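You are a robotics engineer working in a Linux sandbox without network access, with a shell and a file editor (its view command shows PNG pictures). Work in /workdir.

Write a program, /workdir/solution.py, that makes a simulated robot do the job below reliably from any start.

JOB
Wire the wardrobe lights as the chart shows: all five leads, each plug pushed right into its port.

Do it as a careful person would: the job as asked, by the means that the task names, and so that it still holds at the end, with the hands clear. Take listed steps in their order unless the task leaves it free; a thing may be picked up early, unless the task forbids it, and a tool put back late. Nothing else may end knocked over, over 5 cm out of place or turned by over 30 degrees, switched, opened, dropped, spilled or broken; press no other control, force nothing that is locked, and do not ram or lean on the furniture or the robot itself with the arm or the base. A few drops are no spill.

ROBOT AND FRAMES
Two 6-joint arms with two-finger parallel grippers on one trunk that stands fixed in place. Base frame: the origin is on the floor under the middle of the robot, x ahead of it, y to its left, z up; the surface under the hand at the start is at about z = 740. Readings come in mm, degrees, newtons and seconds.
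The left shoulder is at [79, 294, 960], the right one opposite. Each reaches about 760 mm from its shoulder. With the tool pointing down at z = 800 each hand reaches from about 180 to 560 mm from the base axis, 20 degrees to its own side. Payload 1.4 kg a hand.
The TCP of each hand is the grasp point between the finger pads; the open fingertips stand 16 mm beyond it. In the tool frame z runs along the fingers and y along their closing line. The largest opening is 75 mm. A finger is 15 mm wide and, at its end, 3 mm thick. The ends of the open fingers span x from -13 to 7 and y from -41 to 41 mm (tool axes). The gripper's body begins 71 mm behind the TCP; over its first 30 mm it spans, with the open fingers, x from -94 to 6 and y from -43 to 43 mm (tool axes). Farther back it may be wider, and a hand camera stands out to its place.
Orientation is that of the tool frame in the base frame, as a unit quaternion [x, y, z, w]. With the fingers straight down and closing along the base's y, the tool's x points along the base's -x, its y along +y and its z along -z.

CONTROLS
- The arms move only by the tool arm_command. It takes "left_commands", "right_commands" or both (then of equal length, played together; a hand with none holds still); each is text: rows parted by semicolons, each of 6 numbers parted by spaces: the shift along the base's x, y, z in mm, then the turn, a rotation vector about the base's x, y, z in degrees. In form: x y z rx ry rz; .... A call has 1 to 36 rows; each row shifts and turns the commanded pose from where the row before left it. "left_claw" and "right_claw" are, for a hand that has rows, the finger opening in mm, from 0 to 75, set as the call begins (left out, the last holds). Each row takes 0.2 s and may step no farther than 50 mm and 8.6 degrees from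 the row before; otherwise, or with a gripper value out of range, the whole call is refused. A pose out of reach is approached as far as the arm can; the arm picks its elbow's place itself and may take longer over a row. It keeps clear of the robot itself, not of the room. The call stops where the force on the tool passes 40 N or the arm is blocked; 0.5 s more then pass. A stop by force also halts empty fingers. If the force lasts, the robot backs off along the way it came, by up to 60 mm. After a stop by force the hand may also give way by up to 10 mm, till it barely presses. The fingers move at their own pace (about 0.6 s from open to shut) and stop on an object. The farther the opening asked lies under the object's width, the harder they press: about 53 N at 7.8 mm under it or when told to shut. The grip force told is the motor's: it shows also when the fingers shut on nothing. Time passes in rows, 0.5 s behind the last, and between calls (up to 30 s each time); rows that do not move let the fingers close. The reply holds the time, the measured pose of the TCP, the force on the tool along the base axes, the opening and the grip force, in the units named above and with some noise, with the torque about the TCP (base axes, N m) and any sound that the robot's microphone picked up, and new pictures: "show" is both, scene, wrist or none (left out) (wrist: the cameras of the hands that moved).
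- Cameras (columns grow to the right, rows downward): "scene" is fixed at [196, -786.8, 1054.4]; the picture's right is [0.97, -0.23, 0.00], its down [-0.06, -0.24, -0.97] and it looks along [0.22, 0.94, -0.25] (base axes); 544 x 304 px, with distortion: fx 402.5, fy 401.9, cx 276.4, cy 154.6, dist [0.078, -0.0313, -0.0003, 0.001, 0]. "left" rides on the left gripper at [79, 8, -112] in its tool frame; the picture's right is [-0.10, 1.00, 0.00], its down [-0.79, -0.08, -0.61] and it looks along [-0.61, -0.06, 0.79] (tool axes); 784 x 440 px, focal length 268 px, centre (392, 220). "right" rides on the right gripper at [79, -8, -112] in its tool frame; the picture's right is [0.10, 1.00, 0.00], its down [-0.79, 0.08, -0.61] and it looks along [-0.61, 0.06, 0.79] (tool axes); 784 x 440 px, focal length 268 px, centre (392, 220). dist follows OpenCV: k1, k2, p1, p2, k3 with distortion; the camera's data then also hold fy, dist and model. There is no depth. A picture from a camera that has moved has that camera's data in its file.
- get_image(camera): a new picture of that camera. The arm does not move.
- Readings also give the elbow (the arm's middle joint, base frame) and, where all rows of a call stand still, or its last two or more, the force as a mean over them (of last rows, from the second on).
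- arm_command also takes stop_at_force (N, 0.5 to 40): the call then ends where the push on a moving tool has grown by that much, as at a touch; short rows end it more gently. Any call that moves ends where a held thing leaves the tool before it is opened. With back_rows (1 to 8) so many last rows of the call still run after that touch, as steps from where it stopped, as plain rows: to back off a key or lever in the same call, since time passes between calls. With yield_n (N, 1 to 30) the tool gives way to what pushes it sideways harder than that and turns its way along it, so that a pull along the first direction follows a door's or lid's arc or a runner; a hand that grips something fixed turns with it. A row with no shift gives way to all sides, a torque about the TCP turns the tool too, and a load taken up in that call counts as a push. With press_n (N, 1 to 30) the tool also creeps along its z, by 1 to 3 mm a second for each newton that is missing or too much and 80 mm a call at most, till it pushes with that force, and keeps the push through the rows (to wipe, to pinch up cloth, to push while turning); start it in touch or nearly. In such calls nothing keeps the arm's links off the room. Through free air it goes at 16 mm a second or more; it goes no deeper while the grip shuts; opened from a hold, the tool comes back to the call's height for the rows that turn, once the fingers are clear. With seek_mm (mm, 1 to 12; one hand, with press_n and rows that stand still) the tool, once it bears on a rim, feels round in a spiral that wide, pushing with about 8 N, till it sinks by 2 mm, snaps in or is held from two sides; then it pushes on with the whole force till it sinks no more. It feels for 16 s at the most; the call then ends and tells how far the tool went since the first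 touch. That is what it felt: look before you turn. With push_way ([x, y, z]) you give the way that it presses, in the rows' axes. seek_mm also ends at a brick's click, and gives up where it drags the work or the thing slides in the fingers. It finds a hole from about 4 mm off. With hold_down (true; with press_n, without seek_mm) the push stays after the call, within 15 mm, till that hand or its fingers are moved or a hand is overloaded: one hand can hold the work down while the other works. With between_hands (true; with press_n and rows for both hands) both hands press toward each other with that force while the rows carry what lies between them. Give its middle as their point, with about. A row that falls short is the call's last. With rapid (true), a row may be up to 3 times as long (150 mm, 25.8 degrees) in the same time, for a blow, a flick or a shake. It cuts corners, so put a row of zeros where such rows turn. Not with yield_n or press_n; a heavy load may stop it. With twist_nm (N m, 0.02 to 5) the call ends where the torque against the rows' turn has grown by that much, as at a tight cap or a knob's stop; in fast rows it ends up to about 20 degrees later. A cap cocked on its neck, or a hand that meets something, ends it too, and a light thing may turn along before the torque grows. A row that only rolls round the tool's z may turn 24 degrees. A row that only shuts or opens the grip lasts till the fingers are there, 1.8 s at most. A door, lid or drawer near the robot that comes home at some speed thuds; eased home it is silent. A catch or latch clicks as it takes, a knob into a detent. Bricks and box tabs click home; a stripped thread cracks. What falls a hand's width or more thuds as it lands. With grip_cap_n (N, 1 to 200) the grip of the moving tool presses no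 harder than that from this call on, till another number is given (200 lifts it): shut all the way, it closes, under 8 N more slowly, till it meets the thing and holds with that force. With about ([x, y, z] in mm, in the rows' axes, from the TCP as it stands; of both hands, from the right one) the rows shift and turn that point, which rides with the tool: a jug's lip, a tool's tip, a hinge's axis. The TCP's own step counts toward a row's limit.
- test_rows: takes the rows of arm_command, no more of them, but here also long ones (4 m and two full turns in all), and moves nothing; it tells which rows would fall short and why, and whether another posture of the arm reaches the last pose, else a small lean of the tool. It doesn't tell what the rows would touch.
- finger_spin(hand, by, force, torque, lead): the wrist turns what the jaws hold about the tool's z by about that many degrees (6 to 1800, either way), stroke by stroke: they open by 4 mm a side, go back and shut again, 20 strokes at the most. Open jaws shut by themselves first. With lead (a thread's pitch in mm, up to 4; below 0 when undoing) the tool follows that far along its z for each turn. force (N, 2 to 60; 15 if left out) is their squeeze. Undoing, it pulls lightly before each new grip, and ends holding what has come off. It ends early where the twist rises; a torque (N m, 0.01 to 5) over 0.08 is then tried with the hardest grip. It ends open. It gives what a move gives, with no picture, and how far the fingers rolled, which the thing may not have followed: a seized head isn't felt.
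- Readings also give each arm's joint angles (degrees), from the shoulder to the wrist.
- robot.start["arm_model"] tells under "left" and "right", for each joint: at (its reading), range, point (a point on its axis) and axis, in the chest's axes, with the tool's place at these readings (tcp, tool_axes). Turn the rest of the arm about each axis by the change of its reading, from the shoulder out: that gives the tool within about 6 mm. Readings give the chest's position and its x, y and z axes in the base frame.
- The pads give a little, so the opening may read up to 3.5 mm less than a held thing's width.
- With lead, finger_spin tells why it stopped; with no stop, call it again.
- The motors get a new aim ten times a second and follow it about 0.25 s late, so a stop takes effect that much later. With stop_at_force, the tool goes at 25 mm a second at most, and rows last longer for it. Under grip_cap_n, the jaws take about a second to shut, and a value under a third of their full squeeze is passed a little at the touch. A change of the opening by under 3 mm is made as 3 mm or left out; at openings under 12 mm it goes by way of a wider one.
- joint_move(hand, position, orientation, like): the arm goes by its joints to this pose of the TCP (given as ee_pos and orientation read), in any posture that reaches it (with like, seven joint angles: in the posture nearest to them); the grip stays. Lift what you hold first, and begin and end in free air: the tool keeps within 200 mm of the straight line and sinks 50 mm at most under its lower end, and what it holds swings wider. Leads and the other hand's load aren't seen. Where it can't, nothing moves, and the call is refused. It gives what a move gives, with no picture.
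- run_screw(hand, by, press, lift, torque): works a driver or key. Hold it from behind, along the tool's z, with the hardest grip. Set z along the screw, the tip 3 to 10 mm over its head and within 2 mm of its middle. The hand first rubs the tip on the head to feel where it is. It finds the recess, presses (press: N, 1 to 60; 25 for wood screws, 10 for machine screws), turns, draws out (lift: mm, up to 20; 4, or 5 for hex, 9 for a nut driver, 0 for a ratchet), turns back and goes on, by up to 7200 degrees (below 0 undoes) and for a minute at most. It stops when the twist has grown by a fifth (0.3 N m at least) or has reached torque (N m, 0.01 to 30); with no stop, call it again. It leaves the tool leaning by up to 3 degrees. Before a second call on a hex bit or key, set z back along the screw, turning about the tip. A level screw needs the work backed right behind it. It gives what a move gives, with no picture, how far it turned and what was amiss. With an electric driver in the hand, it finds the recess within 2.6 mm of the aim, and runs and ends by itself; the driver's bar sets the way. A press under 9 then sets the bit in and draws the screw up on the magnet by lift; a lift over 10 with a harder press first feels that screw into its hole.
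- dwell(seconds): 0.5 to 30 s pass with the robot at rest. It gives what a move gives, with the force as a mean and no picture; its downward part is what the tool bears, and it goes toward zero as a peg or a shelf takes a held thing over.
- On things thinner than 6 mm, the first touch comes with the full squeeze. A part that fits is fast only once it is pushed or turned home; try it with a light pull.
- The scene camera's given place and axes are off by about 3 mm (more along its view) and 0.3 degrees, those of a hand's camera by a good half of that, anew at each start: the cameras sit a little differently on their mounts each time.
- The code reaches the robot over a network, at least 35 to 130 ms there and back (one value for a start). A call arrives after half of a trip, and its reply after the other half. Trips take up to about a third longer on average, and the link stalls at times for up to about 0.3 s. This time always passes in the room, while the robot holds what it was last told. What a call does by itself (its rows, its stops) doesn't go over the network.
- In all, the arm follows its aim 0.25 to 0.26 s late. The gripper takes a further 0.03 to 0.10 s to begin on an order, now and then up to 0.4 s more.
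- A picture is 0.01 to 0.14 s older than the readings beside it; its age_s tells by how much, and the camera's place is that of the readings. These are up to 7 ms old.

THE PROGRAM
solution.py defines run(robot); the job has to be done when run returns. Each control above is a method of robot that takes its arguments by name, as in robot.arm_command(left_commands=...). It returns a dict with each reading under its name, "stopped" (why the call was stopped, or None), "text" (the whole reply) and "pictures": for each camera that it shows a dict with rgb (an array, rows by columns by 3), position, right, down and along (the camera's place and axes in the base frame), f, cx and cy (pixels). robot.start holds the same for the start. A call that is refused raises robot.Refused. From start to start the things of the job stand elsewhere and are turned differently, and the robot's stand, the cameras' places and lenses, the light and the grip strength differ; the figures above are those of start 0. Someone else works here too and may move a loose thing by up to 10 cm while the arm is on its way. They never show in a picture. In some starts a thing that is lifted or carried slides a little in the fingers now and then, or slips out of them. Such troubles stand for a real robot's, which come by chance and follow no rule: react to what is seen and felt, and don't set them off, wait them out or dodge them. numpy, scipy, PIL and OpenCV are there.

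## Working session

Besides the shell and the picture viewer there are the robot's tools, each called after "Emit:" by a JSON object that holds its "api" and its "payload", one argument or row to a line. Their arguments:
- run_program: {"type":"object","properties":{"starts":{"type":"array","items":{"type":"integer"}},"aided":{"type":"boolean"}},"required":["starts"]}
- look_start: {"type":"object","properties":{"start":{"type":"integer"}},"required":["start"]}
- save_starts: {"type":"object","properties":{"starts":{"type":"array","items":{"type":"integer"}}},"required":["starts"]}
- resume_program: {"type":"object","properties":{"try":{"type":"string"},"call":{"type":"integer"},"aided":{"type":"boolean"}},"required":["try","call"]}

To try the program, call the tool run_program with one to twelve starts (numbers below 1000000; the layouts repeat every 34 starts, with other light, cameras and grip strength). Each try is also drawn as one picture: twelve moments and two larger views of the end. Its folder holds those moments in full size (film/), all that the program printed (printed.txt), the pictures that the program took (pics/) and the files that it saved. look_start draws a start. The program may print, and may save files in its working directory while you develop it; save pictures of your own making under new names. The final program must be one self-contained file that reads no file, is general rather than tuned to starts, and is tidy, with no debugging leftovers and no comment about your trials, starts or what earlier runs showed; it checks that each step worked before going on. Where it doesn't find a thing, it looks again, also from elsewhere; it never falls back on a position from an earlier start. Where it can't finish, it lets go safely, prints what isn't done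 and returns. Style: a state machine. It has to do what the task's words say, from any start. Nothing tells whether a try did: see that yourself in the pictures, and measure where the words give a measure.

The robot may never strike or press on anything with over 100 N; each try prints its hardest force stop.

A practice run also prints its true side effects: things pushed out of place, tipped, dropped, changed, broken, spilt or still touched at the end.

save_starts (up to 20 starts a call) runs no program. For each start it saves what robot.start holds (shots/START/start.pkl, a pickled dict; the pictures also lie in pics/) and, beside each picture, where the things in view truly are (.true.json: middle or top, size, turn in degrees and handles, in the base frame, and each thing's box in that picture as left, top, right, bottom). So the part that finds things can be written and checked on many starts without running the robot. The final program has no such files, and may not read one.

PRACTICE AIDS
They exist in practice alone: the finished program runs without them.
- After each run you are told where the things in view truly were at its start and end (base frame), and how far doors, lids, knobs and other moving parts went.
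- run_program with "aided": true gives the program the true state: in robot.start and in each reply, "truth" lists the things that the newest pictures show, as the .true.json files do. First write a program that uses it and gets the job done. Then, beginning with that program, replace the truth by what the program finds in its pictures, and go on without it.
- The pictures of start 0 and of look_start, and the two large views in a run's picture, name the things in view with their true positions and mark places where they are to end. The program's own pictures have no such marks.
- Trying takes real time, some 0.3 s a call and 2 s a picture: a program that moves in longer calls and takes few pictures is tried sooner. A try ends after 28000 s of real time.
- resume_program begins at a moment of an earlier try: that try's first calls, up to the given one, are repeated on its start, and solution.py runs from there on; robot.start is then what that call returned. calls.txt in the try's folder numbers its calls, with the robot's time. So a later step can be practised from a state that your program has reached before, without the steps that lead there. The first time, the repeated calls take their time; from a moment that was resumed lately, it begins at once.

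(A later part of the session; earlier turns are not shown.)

Emit:
{"api": "run_program", "payload": {
  "starts": [61201,62326,63451,64576,65701,66826,67951,69076,70201,71326]
}}

```text
start 61201: the program ran to its end; ended at 735 s after 211 calls; force stops 0; side effects: none; picture: runs/028_start61201/film.png
truly, at the start (base frame, mm): red light lead middle [390.0, 314.0, 758.0]; red barrel plug middle [467.0, 355.0, 760.0], turned -89.0 degrees; red barrel plug middle [468.0, 275.0, 760.0], turned -89.0 degrees; black light lead middle [391.0, 194.0, 758.0]; black barrel plug middle [468.0, 235.0, 760.0], turned -89.0 degrees; black barrel plug middle [469.0, 155.0, 760.0], turned -89.0 degrees; white light lead middle [365.0, 48.0, 757.0]; white barrel plug middle [470.0, 112.0, 760.0], turned -89.0 degrees; white barrel plug middle [471.0, -12.0, 760.0], turned -89.0 degrees; white light lead middle [367.0, -122.0, 757.0]; white barrel plug middle [472.0, -58.0, 760.0], turned -89.0 degrees; white barrel plug middle [473.0, -182.0, 760.0], turned -89.0 degrees; white light lead middle [369.0, -292.0, 757.0]; white barrel plug middle [473.0, -228.0, 760.0], turned -89.0 degrees; white barrel plug middle [475.0, -352.0, 760.0], turned -89.0 degrees
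truly, at the end (base frame, mm): red light lead middle [437.0, 259.0, 765.0]; red barrel plug middle [512.0, 310.0, 773.0], turned -89.0 degrees; red barrel plug middle [513.0, 210.0, 773.0], turned -90.0 degrees; black light lead middle [439.0, 119.0, 764.0]; black barrel plug middle [514.0, 170.0, 773.0], turned -89.0 degrees; black barrel plug middle [515.0, 70.0, 773.0], turned -90.0 degrees; white light lead middle [416.0, -62.0, 763.0]; white barrel plug middle [515.0, 30.0, 773.0], turned -89.0 degrees; white barrel plug middle [517.0, -150.0, 773.0], turned -90.0 degrees; white light lead middle [425.0, -126.0, 762.0]; white barrel plug middle [516.0, -10.0, 773.0], turned -89.0 degrees; white barrel plug middle [518.0, -245.0, 773.0], turned -89.0 degrees; white light lead middle [441.0, -195.0, 767.0]; white barrel plug middle [516.0, -50.0, 773.0], turned -89.0 degrees; white barrel plug middle [519.0, -340.0, 773.0], turned -90.0 degrees; wardrobe light panel middle [441.0, -11.0, 763.0], turned -89.0 degrees
All five leads are plugged in.

start 62326: the program ran to its end; ended at 734 s after 210 calls; force stops 0; side effects: none; picture: runs/028_start62326/film.png
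truly, at the start (base frame, mm): red light lead middle [319.0, 307.0, 758.0]; red barrel plug middle [396.0, 347.0, 760.0], turned -90.0 degrees; red barrel plug middle [396.0, 267.0, 760.0], turned -90.0 degrees; black light lead middle [319.0, 187.0, 758.0]; black barrel plug middle [397.0, 227.0, 760.0], turned -90.0 degrees; black barrel plug middle [397.0, 147.0, 760.0], turned -90.0 degrees; white light lead middle [291.0, 42.0, 757.0]; white barrel plug middle [397.0, 104.0, 760.0], turned -90.0 degrees; white barrel plug middle [397.0, -20.0, 760.0], turned -90.0 degrees; white light lead middle [292.0, -128.0, 757.0]; white barrel plug middle [397.0, -66.0, 760.0], turned -90.0 degrees; white barrel plug middle [397.0, -190.0, 760.0], turned -90.0 degrees; white light lead middle [292.0, -298.0, 757.0]; white barrel plug middle [397.0, -236.0, 760.0], turned -90.0 degrees; white barrel plug middle [397.0, -360.0, 760.0], turned -90.0 degrees; wardrobe light panel middle [367.0, -18.0, 763.0], turned -90.0 degrees
truly, at the end (base frame, mm): red light lead middle [366.0, 252.0, 764.0]; red barrel plug middle [441.0, 302.0, 773.0], turned -89.0 degrees; red barrel plug middle [441.0, 202.0, 773.0], turned -90.0 degrees; black light lead middle [366.0, 112.0, 764.0]; black barrel plug middle [442.0, 162.0, 773.0], turned -89.0 degrees; black barrel plug middle [442.0, 62.0, 773.0], turned -91.0 degrees; white light lead middle [341.0, -69.0, 763.0]; white barrel plug middle [442.0, 22.0, 773.0], turned -89.0 degrees; white barrel plug middle [442.0, -158.0, 773.0], turned -90.0 degrees; white light lead middle [349.0, -133.0, 763.0]; white barrel plug middle [442.0, -18.0, 773.0], turned -90.0 degrees; white barrel plug middle [442.0, -253.0, 773.0], turned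 -90.0 degrees; white light lead middle [365.0, -203.0, 767.0]; white barrel plug middle [442.0, -58.0, 773.0], turned -90.0 degrees; white barrel plug middle [442.0, -348.0, 773.0], turned -91.0 degrees; wardrobe light panel middle [367.0, -18.0, 763.0], turned -90.0 degrees
All five leads are plugged in.

start 63451: the program ran to its end; ended at 750 s after 215 calls; force stops 0; side effects: none; picture: runs/028_start63451/film.png
truly, at the start (base frame, mm): red light lead middle [358.0, 365.0, 758.0]; red barrel plug middle [437.0, 402.0, 760.0], turned -92.0 degrees; red barrel plug middle [434.0, 322.0, 760.0], turned -92.0 degrees; black light lead middle [354.0, 245.0, 758.0]; black barrel plug middle [433.0, 282.0, 760.0], turned -92.0 degrees; black barrel plug middle [430.0, 202.0, 760.0], turned -92.0 degrees; white light lead middle [321.0, 101.0, 757.0]; white barrel plug middle [429.0, 159.0, 760.0], turned -92.0 degrees; white barrel plug middle [424.0, 35.0, 760.0], turned -92.0 degrees; white light lead middle [315.0, -69.0, 757.0]; white barrel plug middle [423.0, -11.0, 760.0], turned -92.0 degrees; white barrel plug middle [419.0, -135.0, 760.0], turned -92.0 degrees; white light lead middle [310.0, -239.0, 757.0]; white barrel plug middle [417.0, -181.0, 760.0], turned -92.0 degrees; white barrel plug middle [413.0, -305.0, 760.0], turned -92.0 degrees; wardrobe light panel middle [394.0, 38.0, 763.0], turned -92.0 degrees
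truly, at the end (base frame, mm): red light lead middle [403.0, 308.0, 764.0]; red barrel plug middle [480.0, 355.0, 773.0], turned -91.0 degrees; red barrel plug middle [477.0, 256.0, 773.0], turned -92.0 degrees; black light lead middle [398.0, 168.0, 764.0]; black barrel plug middle [475.0, 215.0, 773.0], turned -91.0 degrees; black barrel plug middle [472.0, 116.0, 773.0], turned -92.0 degrees; white light lead middle [367.0, -12.0, 763.0]; white barrel plug middle [471.0, 76.0, 773.0], turned -91.0 degrees; white barrel plug middle [465.0, -104.0, 773.0], turned -92.0 degrees; white light lead middle [373.0, -76.0, 762.0]; white barrel plug middle [469.0, 36.0, 773.0], turned -91.0 degrees; white barrel plug middle [462.0, -199.0, 773.0], turned -92.0 degrees; white light lead middle [386.0, -146.0, 767.0]; white barrel plug middle [468.0, -5.0, 773.0], turned -91.0 degrees; white barrel plug middle [458.0, -294.0, 773.0], turned -93.0 degrees; wardrobe light panel middle [394.0, 38.0, 763.0], turned -92.0 degrees
All five leads are plugged in.

start 64576: the program ran to its end; ended at 733 s after 209 calls; force stops 0; side effects: none; picture: runs/028_start64576/film.png
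truly, at the start (base frame, mm): red light lead middle [316.0, 339.0, 758.0]; red barrel plug middle [395.0, 375.0, 760.0], turned -93.0 degrees; red barrel plug middle [391.0, 295.0, 760.0], turned -93.0 degrees; black light lead middle [310.0, 219.0, 758.0]; black barrel plug middle [389.0, 255.0, 760.0], turned -93.0 degrees; black barrel plug middle [385.0, 175.0, 760.0], turned -93.0 degrees; white light lead middle [274.0, 75.0, 757.0]; white barrel plug middle [383.0, 132.0, 760.0], turned -93.0 degrees; white barrel plug middle [377.0, 8.0, 760.0], turned -93.0 degrees; white light lead middle [266.0, -94.0, 757.0]; white barrel plug middle [374.0, -38.0, 760.0], turned -93.0 degrees; white barrel plug middle [368.0, -162.0, 760.0], turned -93.0 degrees; white light lead middle [257.0, -264.0, 757.0]; white barrel plug middle [366.0, -208.0, 760.0], turned -93.0 degrees; white barrel plug middle [359.0, -331.0, 760.0], turned -93.0 degrees; wardrobe light panel middle [346.0, 12.0, 763.0], turned -93.0 degrees
truly, at the end (base frame, mm): red light lead middle [360.0, 282.0, 764.0]; red barrel plug middle [438.0, 327.0, 773.0], turned -92.0 degrees; red barrel plug middle [433.0, 228.0, 773.0], turned -93.0 degrees; black light lead middle [352.0, 141.0, 764.0]; black barrel plug middle [431.0, 188.0, 773.0], turned -92.0 degrees; black barrel plug middle [426.0, 88.0, 773.0], turned -93.0 degrees; white light lead middle [318.0, -38.0, 763.0]; white barrel plug middle [424.0, 48.0, 773.0], turned -92.0 degrees; white barrel plug middle [415.0, -132.0, 773.0], turned -94.0 degrees; white light lead middle [324.0, -102.0, 762.0]; white barrel plug middle [422.0, 8.0, 773.0], turned -92.0 degrees; white barrel plug middle [410.0, -227.0, 773.0], turned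 -93.0 degrees; white light lead middle [335.0, -173.0, 767.0]; white barrel plug middle [420.0, -32.0, 773.0], turned -92.0 degrees; white barrel plug middle [405.0, -321.0, 773.0], turned -94.0 degrees; wardrobe light panel middle [347.0, 12.0, 763.0], turned -93.0 degrees
All five leads are plugged in.

start 65701: the program ran to its end; ended at 692 s after 209 calls; force stops 0; side effects: none; picture: runs/028_start65701/film.png
truly, at the start (base frame, mm): red light lead middle [330.0, 294.0, 758.0]; red barrel plug middle [406.0, 335.0, 760.0], turned -89.0 degrees; red barrel plug middle [408.0, 255.0, 760.0], turned -89.0 degrees; black light lead middle [332.0, 174.0, 758.0]; black barrel plug middle [408.0, 215.0, 760.0], turned -89.0 degrees; black barrel plug middle [410.0, 135.0, 760.0], turned -89.0 degrees; white light lead middle [306.0, 28.0, 757.0]; white barrel plug middle [410.0, 92.0, 760.0], turned -89.0 degrees; white barrel plug middle [413.0, -32.0, 760.0], turned -89.0 degrees; white light lead middle [309.0, -142.0, 757.0]; white barrel plug middle [413.0, -78.0, 760.0], turned -89.0 degrees; white barrel plug middle [415.0, -202.0, 760.0], turned -89.0 degrees; white light lead middle [312.0, -312.0, 757.0]; white barrel plug middle [416.0, -248.0, 760.0], turned -89.0 degrees; white barrel plug middle [418.0, -372.0, 760.0], turned -89.0 degrees; wardrobe light panel middle [382.0, -31.0, 763.0], turned -89.0 degrees
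truly, at the end (base frame, mm): red light lead middle [377.0, 239.0, 765.0]; red barrel plug middle [452.0, 291.0, 773.0], turned -89.0 degrees; red barrel plug middle [454.0, 191.0, 773.0], turned -89.0 degrees; black light lead middle [379.0, 100.0, 764.0]; black barrel plug middle [454.0, 151.0, 773.0], turned -89.0 degrees; black barrel plug middle [456.0, 51.0, 773.0], turned -90.0 degrees; white light lead middle [357.0, -82.0, 763.0]; white barrel plug middle [457.0, 11.0, 773.0], turned -88.0 degrees; white barrel plug middle [460.0, -169.0, 773.0], turned -89.0 degrees; white light lead middle [367.0, -145.0, 763.0]; white barrel plug middle [457.0, -29.0, 773.0], turned -89.0 degrees; white barrel plug middle [462.0, -264.0, 773.0], turned -89.0 degrees; white light lead middle [384.0, -215.0, 767.0]; white barrel plug middle [458.0, -69.0, 773.0], turned -89.0 degrees; white barrel plug middle [463.0, -359.0, 773.0], turned -90.0 degrees; wardrobe light panel middle [382.0, -31.0, 763.0], turned -89.0 degrees
All five leads are plugged in.

start 66826: the program ran to its end; ended at 680 s after 208 calls; force stops 0; side effects: none; picture: runs/028_start66826/film.png
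truly, at the start (base frame, mm): red light lead middle [381.0, 290.0, 758.0]; red barrel plug middle [458.0, 331.0, 760.0], turned -90.0 degrees; red barrel plug middle [459.0, 251.0, 760.0], turned -90.0 degrees; black light lead middle [382.0, 170.0, 758.0]; black barrel plug middle [459.0, 211.0, 760.0], turned -90.0 degrees; black barrel plug middle [460.0, 131.0, 760.0], turned -90.0 degrees; white light lead middle [355.0, 25.0, 757.0]; white barrel plug middle [460.0, 88.0, 760.0], turned -90.0 degrees; white barrel plug middle [461.0, -36.0, 760.0], turned -90.0 degrees; white light lead middle [356.0, -145.0, 757.0]; white barrel plug middle [461.0, -82.0, 760.0], turned -90.0 degrees; white barrel plug middle [461.0, -206.0, 760.0], turned -90.0 degrees; white light lead middle [357.0, -315.0, 757.0]; white barrel plug middle [462.0, -252.0, 760.0], turned -90.0 degrees; white barrel plug middle [462.0, -376.0, 760.0], turned -90.0 degrees; wardrobe light panel middle [430.0, -35.0, 763.0], turned -90.0 degrees
truly, at the end (base frame, mm): red light lead middle [428.0, 236.0, 764.0]; red barrel plug middle [504.0, 286.0, 773.0], turned -89.0 degrees; red barrel plug middle [505.0, 186.0, 773.0], turned -90.0 degrees; black light lead middle [429.0, 96.0, 764.0]; black barrel plug middle [505.0, 146.0, 773.0], turned -89.0 degrees; black barrel plug middle [505.0, 46.0, 773.0], turned -90.0 degrees; white light lead middle [405.0, -86.0, 763.0]; white barrel plug middle [506.0, 6.0, 773.0], turned -89.0 degrees; white barrel plug middle [507.0, -174.0, 773.0], turned -90.0 degrees; white light lead middle [414.0, -149.0, 762.0]; white barrel plug middle [506.0, -34.0, 773.0], turned -89.0 degrees; white barrel plug middle [507.0, -269.0, 772.0], turned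 -90.0 degrees; white light lead middle [430.0, -219.0, 767.0]; white barrel plug middle [506.0, -74.0, 773.0], turned -89.0 degrees; white barrel plug middle [508.0, -364.0, 773.0], turned -91.0 degrees; wardrobe light panel middle [431.0, -35.0, 763.0], turned -90.0 degrees
All five leads are plugged in.

start 67951: the program ran to its end; ended at 685 s after 209 calls; force stops 0; side effects: none; picture: runs/028_start67951/film.png
truly, at the start (base frame, mm): red light lead middle [312.0, 389.0, 758.0]; red barrel plug middle [390.0, 427.0, 760.0], turned -91.0 degrees; red barrel plug middle [389.0, 347.0, 760.0], turned -91.0 degrees; black light lead middle [310.0, 268.0, 758.0]; black barrel plug middle [388.0, 307.0, 760.0], turned -91.0 degrees; black barrel plug middle [387.0, 227.0, 760.0], turned -91.0 degrees; white light lead middle [280.0, 124.0, 757.0]; white barrel plug middle [386.0, 184.0, 760.0], turned -91.0 degrees; white barrel plug middle [384.0, 60.0, 760.0], turned -91.0 degrees; white light lead middle [277.0, -46.0, 757.0]; white barrel plug middle [383.0, 14.0, 760.0], turned -91.0 degrees; white barrel plug middle [381.0, -110.0, 760.0], turned -91.0 degrees; white light lead middle [274.0, -216.0, 757.0]; white barrel plug middle [380.0, -156.0, 760.0], turned -91.0 degrees; white barrel plug middle [378.0, -280.0, 760.0], turned -91.0 degrees; wardrobe light panel middle [354.0, 62.0, 763.0], turned -91.0 degrees
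truly, at the end (base frame, mm): red light lead middle [358.0, 333.0, 764.0]; red barrel plug middle [435.0, 381.0, 773.0], turned -91.0 degrees; red barrel plug middle [433.0, 281.0, 773.0], turned -91.0 degrees; black light lead middle [355.0, 192.0, 764.0]; black barrel plug middle [432.0, 241.0, 773.0], turned -91.0 degrees; black barrel plug middle [430.0, 141.0, 773.0], turned -92.0 degrees; white light lead middle [327.0, 12.0, 763.0]; white barrel plug middle [430.0, 101.0, 773.0], turned -91.0 degrees; white barrel plug middle [427.0, -79.0, 773.0], turned -92.0 degrees; white light lead middle [334.0, -52.0, 763.0]; white barrel plug middle [429.0, 61.0, 773.0], turned -90.0 degrees; white barrel plug middle [425.0, -174.0, 773.0], turned -91.0 degrees; white light lead middle [349.0, -122.0, 767.0]; white barrel plug middle [428.0, 21.0, 773.0], turned -90.0 degrees; white barrel plug middle [423.0, -268.0, 773.0], turned -92.0 degrees; wardrobe light panel middle [354.0, 63.0, 763.0], turned -91.0 degrees
All five leads are plugged in.

start 69076: the program ran to its end; ended at 698 s after 212 calls; force stops 0; side effects: none; picture: runs/028_start69076/film.png
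truly, at the start (base frame, mm): red light lead middle [389.0, 288.0, 758.0]; red barrel plug middle [466.0, 328.0, 760.0], turned -90.0 degrees; red barrel plug middle [466.0, 248.0, 760.0], turned -90.0 degrees; black light lead middle [389.0, 167.0, 758.0]; black barrel plug middle [466.0, 208.0, 760.0], turned -90.0 degrees; black barrel plug middle [467.0, 128.0, 760.0], turned -90.0 degrees; white light lead middle [362.0, 22.0, 757.0]; white barrel plug middle [467.0, 85.0, 760.0], turned -90.0 degrees; white barrel plug middle [467.0, -39.0, 760.0], turned -90.0 degrees; white light lead middle [362.0, -148.0, 757.0]; white barrel plug middle [468.0, -85.0, 760.0], turned -90.0 degrees; white barrel plug middle [468.0, -209.0, 760.0], turned -90.0 degrees; white light lead middle [363.0, -318.0, 757.0]; white barrel plug middle [468.0, -255.0, 760.0], turned -90.0 degrees; white barrel plug middle [469.0, -379.0, 760.0], turned -90.0 degrees; wardrobe light panel middle [437.0, -37.0, 763.0], turned -90.0 degrees
truly, at the end (base frame, mm): red light lead middle [435.0, 233.0, 764.0]; red barrel plug middle [511.0, 283.0, 773.0], turned -89.0 degrees; red barrel plug middle [511.0, 183.0, 773.0], turned -90.0 degrees; black light lead middle [436.0, 92.0, 764.0]; black barrel plug middle [512.0, 143.0, 773.0], turned -89.0 degrees; black barrel plug middle [512.0, 43.0, 773.0], turned -90.0 degrees; white light lead middle [412.0, -89.0, 763.0]; white barrel plug middle [512.0, 3.0, 773.0], turned -89.0 degrees; white barrel plug middle [513.0, -177.0, 773.0], turned -90.0 degrees; white light lead middle [421.0, -153.0, 763.0]; white barrel plug middle [513.0, -37.0, 773.0], turned -89.0 degrees; white barrel plug middle [514.0, -272.0, 773.0], turned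 -90.0 degrees; white light lead middle [436.0, -222.0, 767.0]; white barrel plug middle [512.0, -77.0, 773.0], turned -88.0 degrees; white barrel plug middle [514.0, -367.0, 773.0], turned -91.0 degrees; wardrobe light panel middle [437.0, -37.0, 763.0], turned -90.0 degrees
All five leads are plugged in.

start 70201: the program ran to its end; ended at 718 s after 208 calls; force stops 0; side effects: none; picture: runs/028_start70201/film.png
truly, at the start (base frame, mm): red light lead middle [347.0, 253.0, 758.0]; red barrel plug middle [425.0, 292.0, 760.0], turned -91.0 degrees; red barrel plug middle [424.0, 212.0, 760.0], turned -91.0 degrees; black light lead middle [346.0, 133.0, 758.0]; black barrel plug middle [424.0, 172.0, 760.0], turned -91.0 degrees; black barrel plug middle [423.0, 92.0, 760.0], turned -91.0 degrees; white light lead middle [316.0, -12.0, 757.0]; white barrel plug middle [422.0, 49.0, 760.0], turned -91.0 degrees; white barrel plug middle [421.0, -75.0, 760.0], turned -91.0 degrees; white light lead middle [314.0, -182.0, 757.0]; white barrel plug middle [420.0, -121.0, 760.0], turned -91.0 degrees; white barrel plug middle [419.0, -245.0, 760.0], turned -91.0 degrees; white light lead middle [312.0, -352.0, 757.0]; white barrel plug middle [418.0, -291.0, 760.0], turned -91.0 degrees; white barrel plug middle [417.0, -415.0, 760.0], turned -91.0 degrees; wardrobe light panel middle [391.0, -72.0, 763.0], turned -91.0 degrees
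truly, at the end (base frame, mm): red light lead middle [393.0, 198.0, 764.0]; red barrel plug middle [470.0, 246.0, 773.0], turned -90.0 degrees; red barrel plug middle [468.0, 147.0, 773.0], turned -91.0 degrees; black light lead middle [391.0, 57.0, 764.0]; black barrel plug middle [468.0, 106.0, 773.0], turned -90.0 degrees; black barrel plug middle [467.0, 7.0, 773.0], turned -91.0 degrees; white light lead middle [364.0, -123.0, 763.0]; white barrel plug middle [466.0, -34.0, 773.0], turned -90.0 degrees; white barrel plug middle [464.0, -213.0, 773.0], turned -91.0 degrees; white light lead middle [372.0, -187.0, 762.0]; white barrel plug middle [466.0, -74.0, 773.0], turned -90.0 degrees; white barrel plug middle [463.0, -308.0, 773.0], turned -91.0 degrees; white light lead middle [386.0, -258.0, 767.0]; white barrel plug middle [465.0, -114.0, 773.0], turned -89.0 degrees; white barrel plug middle [462.0, -403.0, 773.0], turned -91.0 degrees; wardrobe light panel middle [391.0, -72.0, 763.0], turned -91.0 degrees
truly, parts that move: island right top drawer slides from 0 (shut) to 351 (open) mm: 0 at the start, 0 to 0 on the way, 0 at the end
All five leads are plugged in.

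start 71326: the program ran to its end; ended at 763 s after 232 calls; force stops 0; side effects: none; picture: runs/028_start71326/film.png
truly, at the start (base frame, mm): red light lead middle [404.0, 276.0, 758.0]; red barrel plug middle [482.0, 314.0, 760.0], turned -91.0 degrees; red barrel plug middle [480.0, 234.0, 760.0], turned -91.0 degrees; black light lead middle [401.0, 156.0, 758.0]; black barrel plug middle [480.0, 194.0, 760.0], turned -91.0 degrees; black barrel plug middle [478.0, 114.0, 760.0], turned -91.0 degrees; white light lead middle [370.0, 11.0, 757.0]; white barrel plug middle [477.0, 71.0, 760.0], turned -91.0 degrees; white barrel plug middle [475.0, -53.0, 760.0], turned -91.0 degrees; white light lead middle [367.0, -159.0, 757.0]; white barrel plug middle [474.0, -99.0, 760.0], turned -91.0 degrees; white barrel plug middle [471.0, -223.0, 760.0], turned -91.0 degrees; white light lead middle [364.0, -329.0, 757.0]; white barrel plug middle [470.0, -269.0, 760.0], turned -91.0 degrees; white barrel plug middle [468.0, -393.0, 760.0], turned -91.0 degrees; wardrobe light panel middle [445.0, -50.0, 763.0], turned -91.0 degrees
truly, at the end (base frame, mm): red light lead middle [450.0, 220.0, 764.0]; red barrel plug middle [527.0, 268.0, 773.0], turned -91.0 degrees; red barrel plug middle [525.0, 168.0, 773.0], turned -92.0 degrees; black light lead middle [447.0, 80.0, 764.0]; black barrel plug middle [524.0, 128.0, 773.0], turned -91.0 degrees; black barrel plug middle [522.0, 28.0, 773.0], turned -92.0 degrees; white light lead middle [419.0, -101.0, 763.0]; white barrel plug middle [521.0, -12.0, 773.0], turned -91.0 degrees; white barrel plug middle [518.0, -191.0, 773.0], turned -92.0 degrees; white light lead middle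 [425.0, -165.0, 762.0]; white barrel plug middle [520.0, -52.0, 773.0], turned -90.0 degrees; white barrel plug middle [515.0, -287.0, 773.0], turned -91.0 degrees; white light lead middle [438.0, -233.0, 766.0]; white barrel plug middle [520.0, -92.0, 773.0], turned -90.0 degrees; white barrel plug middle [513.0, -381.0, 773.0], turned -94.0 degrees; wardrobe light panel middle [445.0, -50.0, 763.0], turned -91.0 degrees
All five leads are plugged in.
```

```bash
cd /workdir && ls runs/028_start71326 && for d in runs/027_* runs/028_*; do echo $d $(wc -l < $d/calls.txt) "$(cat $d/printed.txt | tr '\n' '|')"; done; cut -c1-170 runs/028_start71326/calls.txt | tail -90
```

```text
calls.txt
film
film.png
pics
printed.txt
solution.py
runs/027_start40805 208 All five leads are plugged in.|
runs/027_start52713 210 All five leads are plugged in.|
runs/028_start61201 211 All five leads are plugged in.|
runs/028_start62326 210 All five leads are plugged in.|
runs/028_start63451 215 All five leads are plugged in.|
runs/028_start64576 209 All five leads are plugged in.|
runs/028_start65701 209 All five leads are plugged in.|
runs/028_start66826 208 All five leads are plugged in.|
runs/028_start67951 209 All five leads are plugged in.|
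runs/028_start69076 212 All five leads are plugged in.|
runs/028_start70201 208 All five leads are plugged in.|
runs/028_start71326 232 All five leads are plugged in.|
143 483.1 s arm_command
144 484.7 s arm_command
145 486.5 s arm_command
146 489.0 s arm_command
147 491.2 s arm_command
148 493.1 s arm_command
149 494.5 s arm_command
150 502.1 s arm_command
151 509.3 s arm_command
152 515.0 s arm_command
153 516.7 s arm_command
154 518.6 s arm_command
155 521.5 s arm_command
156 524.7 s arm_command
157 527.3 s arm_command
158 529.3 s arm_command
159 534.9 s arm_command
160 542.4 s arm_command
161 546.4 s arm_command
162 547.8 s arm_command
163 549.1 s arm_command
164 550.7 s arm_command
165 552.3 s arm_command
166 554.4 s arm_command
167 555.4 s arm_command
168 558.5 s arm_command
169 561.0 s arm_command
170 562.4 s arm_command
171 570.1 s arm_command
172 577.1 s arm_command
173 582.9 s arm_command
174 584.6 s arm_command
175 588.1 s arm_command
176 592.1 s arm_command
177 595.5 s arm_command
178 598.2 s arm_command
179 600.2 s arm_command
180 605.8 s arm_command
181 613.4 s arm_command
182 617.4 s arm_command
183 618.9 s arm_command
184 622.8 s arm_command
185 624.2 s arm_command
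186 628.1 s arm_command
187 629.5 s arm_command
188 630.8 s arm_command
189 632.5 s arm_command
190 634.1 s arm_command
191 636.6 s arm_command
192 638.6 s arm_command
193 640.6 s arm_command
194 642.1 s arm_command
195 649.0 s arm_command
196 656.0 s arm_command
197 661.4 s arm_command
198 667.0 s arm_command
199 668.7 s arm_command
200 670.9 s arm_command
201 674.0 s arm_command
202 676.6 s arm_command
203 678.6 s arm_command
204 682.5 s arm_command
205 683.9 s arm_command
206 685.3 s arm_command
207 686.9 s arm_command
208 688.5 s arm_command
209 691.0 s arm_command
210 693.1 s arm_command
211 695.1 s arm_command
212 696.5 s arm_command
213 703.5 s arm_command
214 710.8 s arm_command
215 716.5 s arm_command
216 718.1 s arm_command
217 720.6 s arm_command
218 723.2 s arm_command
219 726.4 s arm_command
220 729.0 s arm_command
221 731.1 s arm_command
222 736.7 s arm_command
223 744.2 s arm_command
224 748.1 s arm_command
225 749.5 s arm_command
226 750.8 s arm_command
227 752.5 s arm_command
228 754.1 s arm_command
229 756.6 s arm_command
230 759.2 s arm_command
231 761.5 s arm_command
232 762.9 s arm_command
```

View /workdir/runs/028_start71326/film.png

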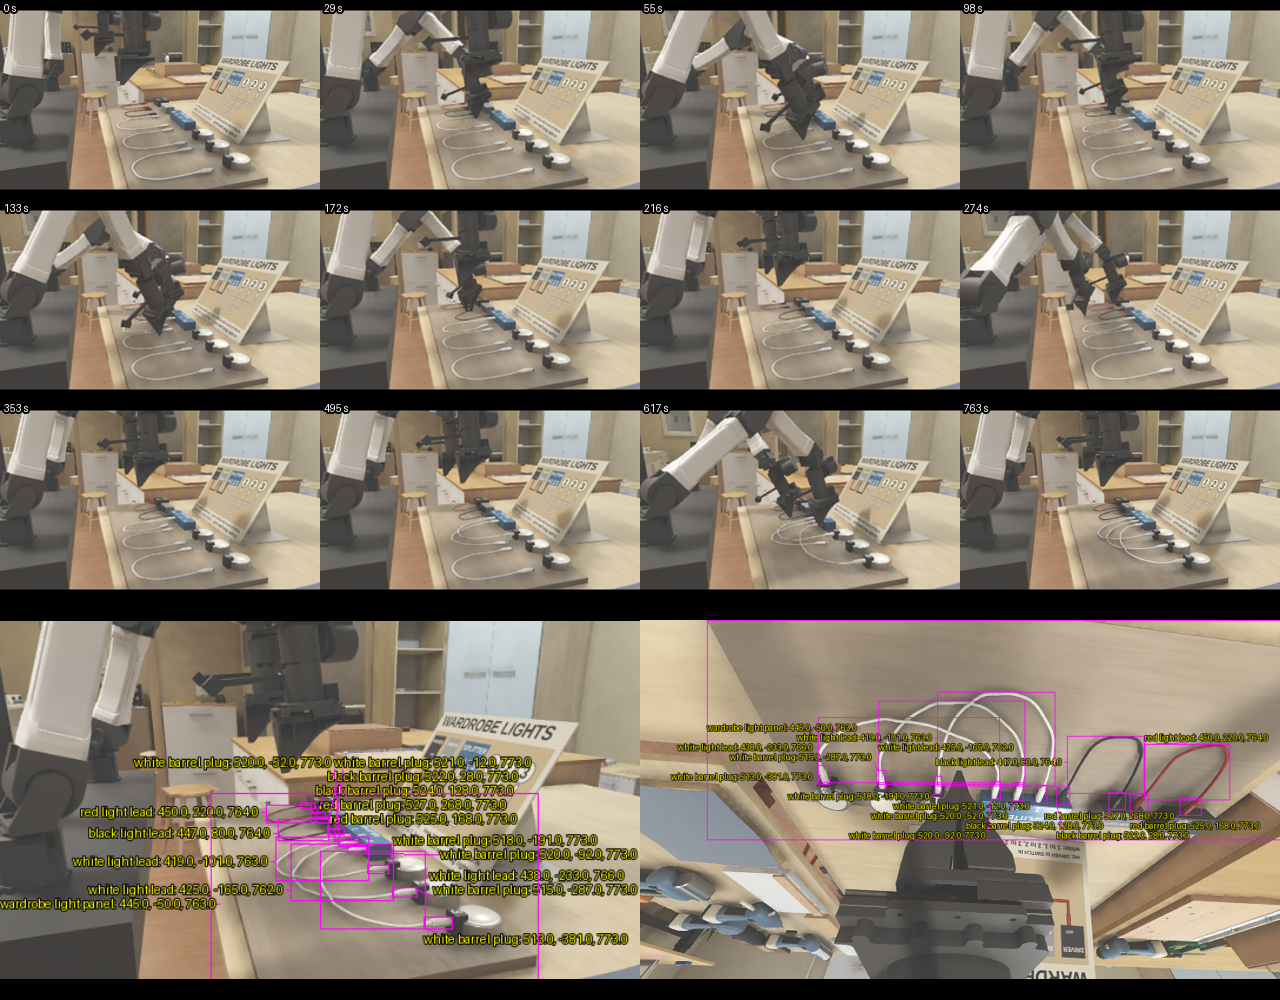

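```bash
cd /workdir && cat > t47.py <<'E'
import numpy as np,glob
ends={
61201:([441,-11],[(512,310),(513,210),(514,170),(515,70),(515,30),(517,-150),(516,-10),(518,-245),(516,-50),(519,-340)]),
62326:([367,-18],[(441,302),(441,202),(442,162),(442,62),(442,22),(442,-158),(442,-18),(442,-253),(442,-58),(442,-348)]),
63451:([394,38],[(480,355),(477,256),(475,215),(472,116),(471,76),(465,-104),(469,36),(462,-199),(468,-5),(458,-294)]),
64576:([347,12],[(438,327),(433,228),(431,188),(426,88),(424,48),(415,-132),(422,8),(410,-227),(420,-32),(405,-321)]),
65701:([382,-31],[(452,291),(454,191),(454,151),(456,51),(457,11),(460,-169),(457,-29),(462,-264),(458,-69),(463,-359)]),
66826:([431,-35],[(504,286),(505,186),(505,146),(505,46),(506,6),(507,-174),(506,-34),(507,-269),(506,-74),(508,-364)]),
67951:([354,63],[(435,381),(433,281),(432,241),(430,141),(430,101),(427,-79),(429,61),(425,-174),(428,21),(423,-268)]),
69076:([437,-37],[(511,283),(511,183),(512,143),(512,43),(512,3),(513,-177),(513,-37),(514,-272),(512,-77),(514,-367)]),
70201:([391,-72],[(470,246),(468,147),(468,106),(467,7),(466,-34),(464,-213),(466,-74),(463,-308),(465,-114),(462,-403)]),
71326:([445,-50],[(527,268),(525,168),(524,128),(522,28),(521,-12),(518,-191),(520,-52),(515,-287),(520,-92),(513,-381)])}
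Y=np.array([320.5,220.3,180.2,80,40,-140,0,-235,-40,-330])
for s,(c,p) in ends.items():
    p=np.array(p,float)-c
    a=np.arctan(np.polyfit(p[:,1],p[:,0],1)[0]); R=np.array([[np.cos(a),-np.sin(a)],[np.sin(a),np.cos(a)]])
    q=p@R.T
    print(s,'depth',q[:,0].min().round(1),q[:,0].max().round(1),'side err',np.abs(q[:,1]-Y).max().round(1))
for d in ['runs/028_start71326','runs/028_start70201']:
    t=np.array([float(l.split()[1]) for l in open(d+'/calls.txt')]); dt=np.diff(np.r_[0,t])
    print(d); out=''
    for i,x in enumerate(dt):
        out+=('\n[%d] '%(i+1) if i and x>6.5 and dt[i-1]<1.7 else '')+'%.1f '%x
    print(out)
E
python3 t47.py; ls runs/028_start71326/pics | wc -l; ls runs/028_start71326/pics | tr '\n' ' ' | cut -c1-3000; ls runs/028_start71326/film
```

```text
61201 depth 74.3 75.0 side err 0.3
62326 depth 74.3 75.2 side err 0.6
63451 depth 75.0 75.8 side err 0.8
64576 depth 74.8 75.2 side err 1.3
65701 depth 75.0 75.9 side err 0.7
66826 depth 74.5 75.3 side err 0.6
67951 depth 74.6 75.5 side err 1.1
69076 depth 74.8 76.0 side err 0.9
70201 depth 74.4 75.2 side err 1.6
71326 depth 75.0 76.0 side err 0.8
runs/028_start71326
2.9 2.7 1.4 6.2 2.0 7.7 5.8 1.6 2.5 3.5 3.3 2.6 2.0 5.7 5.3 7.5 4.0 1.4 1.3 1.7 1.6 2.5 2.2 1.9 1.4 
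[26] 7.8 1.8 7.6 5.8 1.6 2.7 3.7 3.0 2.6 2.1 5.6 7.5 4.0 1.4 1.3 1.6 1.6 2.5 2.2 2.1 1.5 
[47] 7.8 7.5 5.8 1.6 2.9 2.4 3.3 2.6 2.0 5.6 7.5 3.9 1.5 1.3 1.6 1.6 2.5 2.2 2.1 1.4 
[67] 8.4 7.6 5.7 1.7 2.3 2.8 3.0 2.7 2.0 5.6 7.5 4.0 1.4 1.3 1.6 1.7 2.6 2.6 2.2 1.5 
[87] 7.9 7.4 5.8 1.6 2.3 2.5 3.6 2.6 2.0 5.6 7.6 3.9 1.4 1.3 1.6 1.6 2.5 2.2 2.1 1.4 
[107] 7.0 2.0 7.1 5.4 5.7 1.7 3.1 3.9 3.5 2.6 2.0 5.7 7.5 3.9 1.4 1.3 1.6 1.7 2.5 2.2 2.0 1.5 6.3 2.0 7.5 5.7 1.6 2.3 2.1 3.0 2.6 2.0 5.6 7.6 3.9 1.4 1.3 1.6 1.8 2.5 2.2 1.9 1.4 
[150] 7.6 7.2 5.7 1.7 1.9 2.9 3.2 2.6 2.0 5.6 7.5 4.0 1.4 1.3 1.6 1.6 2.1 1.0 3.1 2.5 1.4 
[171] 7.7 7.0 5.8 1.7 3.5 4.0 3.4 2.7 2.0 5.6 7.6 4.0 1.5 3.9 1.4 3.9 1.4 1.3 1.7 1.6 2.5 2.0 2.0 1.5 
[195] 6.9 7.0 5.4 5.6 1.7 2.2 3.1 2.6 2.0 3.9 1.4 1.4 1.6 1.6 2.5 2.1 2.0 1.4 
[213] 7.0 7.3 5.7 1.6 2.5 2.6 3.2 2.6 2.1 5.6 7.5 3.9 1.4 1.3 1.7 1.6 2.5 2.6 2.3 1.4 
runs/028_start70201
2.9 1.4 1.5 5.4 2.5 7.5 5.8 1.6 2.8 3.8 3.4 2.6 2.1 5.6 7.6 3.9 1.5 1.3 1.6 1.7 2.3 2.3 1.8 1.5 
[25] 8.1 1.8 7.7 5.8 1.6 2.8 3.8 3.6 2.6 2.0 5.7 7.5 4.0 1.4 1.4 1.6 1.6 2.6 2.2 1.9 1.4 
[46] 7.8 7.7 5.8 1.6 2.9 2.5 3.1 2.6 2.1 5.6 7.6 3.9 1.4 1.3 1.7 1.6 2.6 2.2 2.1 1.4 
[66] 8.5 7.5 5.8 1.7 2.3 2.8 3.3 2.7 2.0 5.7 7.5 4.0 1.4 1.3 1.6 1.7 2.5 2.7 2.2 1.5 
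[86] 8.2 7.8 5.4 5.8 1.6 2.4 2.4 3.3 2.6 2.1 5.6 7.6 3.9 1.4 1.4 1.6 1.8 2.4 2.2 2.0 1.5 
[107] 7.3 2.0 7.4 5.8 1.6 3.1 3.9 9.8 2.6 2.1 5.6 7.5 4.0 1.4 1.3 1.7 1.6 2.5 2.5 2.0 1.5 6.4 2.0 7.4 5.7 1.7 2.3 2.2 9.6 2.7 2.0 5.7 7.5 3.9 1.5 1.3 1.6 1.7 2.3 2.3 2.0 1.5 
[149] 8.1 7.4 5.8 1.6 2.0 3.0 3.9 2.7 2.0 5.7 7.5 3.9 1.5 1.3 1.6 1.7 2.5 2.6 2.5 1.4 
[169] 8.2 7.4 5.7 1.7 3.5 4.1 9.7 2.7 2.0 5.6 7.6 4.0 1.5 1.3 1.6 1.6 2.6 2.2 2.1 1.4 
[189] 7.2 7.4 5.7 1.7 2.5 2.8 3.5 2.7 2.0 5.6 7.6 4.0 1.4 1.4 1.6 1.6 2.6 2.6 2.2 1.5 
256
000_left.json 000_left.png 000_right.json 000_right.png 000_scene.json 000_scene.png 002_left.json 002_left.png 004_right.json 004_right.png 007_left.json 007_left.png 008_left.json 008_left.png 012_left.json 012_left.png 013_left.json 013_left.png 014_right.json 014_right.png 020_left.json 020_left.png 022_left.json 022_left.png 024_left.json 024_left.png 027_left.json 027_left.png 031_left.json 031_left.png 035_right.json 035_right.png 036_left.json 036_left.png 040_left.json 040_left.png 041_left.json 041_left.png 045_left.json 045_left.png 046_left.json 046_left.png 047_right.json 047_right.png 053_left.json 053_left.png 054_left.json 054_left.png 057_left.json 057_left.png 061_left.json 061_left.png 064_right.json 064_right.png 066_left.json 066_left.png 067_left.json 067_left.png 069_left.json 069_left.png 072_left.json 072_left.png 073_left.json 073_left.png 074_right.json 074_right.png 079_left.json 079_left.png 081_left.json 081_left.png 084_left.json 084_left.png 087_left.json 087_left.png 090_left.json 090_left.png 092_right.json 092_right.png 093_left.json 093_left.png 094_left.json 094_left.png 097_left.json 097_left.png 098_left.json 098_left.png 099_right.json 099_right.png 104_left.json 104_left.png 106_left.json 106_left.png 108_left.json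 108_left.png 112_left.json 112_left.png 115_left.json 115_left.png 116_right.json 116_right.png 117_left.json 117_left.png 119_left.json 119_left.png 121_left.json 121_left.png 122_left.json 122_left.png 124_right.json 124_right.png 128_left.json 128_left.png 129_left.json 129_left.png 132_left.json 132_left.png 135_left.json 135_left.png 138_left.json 138_left.png 139_right.json 139_right.png 142_right.json 142_right.png 143_right.json 143_right.png 144_right.json 144_right.png 147_right.json 147_right.png 148_right.json 148_right.png 149_left.json 149_left.png 154_right.json 154_right.png 155_right.json 155_right.png 157_right.json 157_right.png 161_right.json 161_right.png 164_right.json 164_right.png 165_left.json 165_left.png 167_right.json 167_right.png 168_right.json 168_right.png 171_right.json 171_right.png 172_right.json 172_right.png 173_left.json 173_left.png 177_right.json 177_right.png 179_right.json 179_right.png 181_right.json 181_right.png 184_right.json 184_right.png 187_left.json 187_left.png 188_right.json 188_right.png 190_right.json 190_right.png 191_right.json 191_right.png 193_right.json 193_right.png 194_right.json 194_right.png 195_left.json 195_left.png 200_right.json 200_right.png 201_right.json 201_right.png 203_right.json 203_right.png 207_right.json 207_right.png 211_right.json 211_right.png 212_left.json 212_left.png 213_right.json 213_right.png 214_right.json 214_right.png 217_right.json 217_right.png 218_right.json 218_right.png 219_left.json 219_left.png 223_right.json 223_right.png 224_right.json 224_right.png 227_right.json 227_right.png 229_right.json 229_right.png 231_right.json 231_right.png 234_right.json 234_right.png 237_right.json 237_right.png 238_lef
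00_0s.png
01_29s.png
02_55s.png
03_98s.png
04_133s.png
05_172s.png
06_216s.png
07_274s.png
08_353s.png
09_495s.png
10_617s.png
11_763s.png
```

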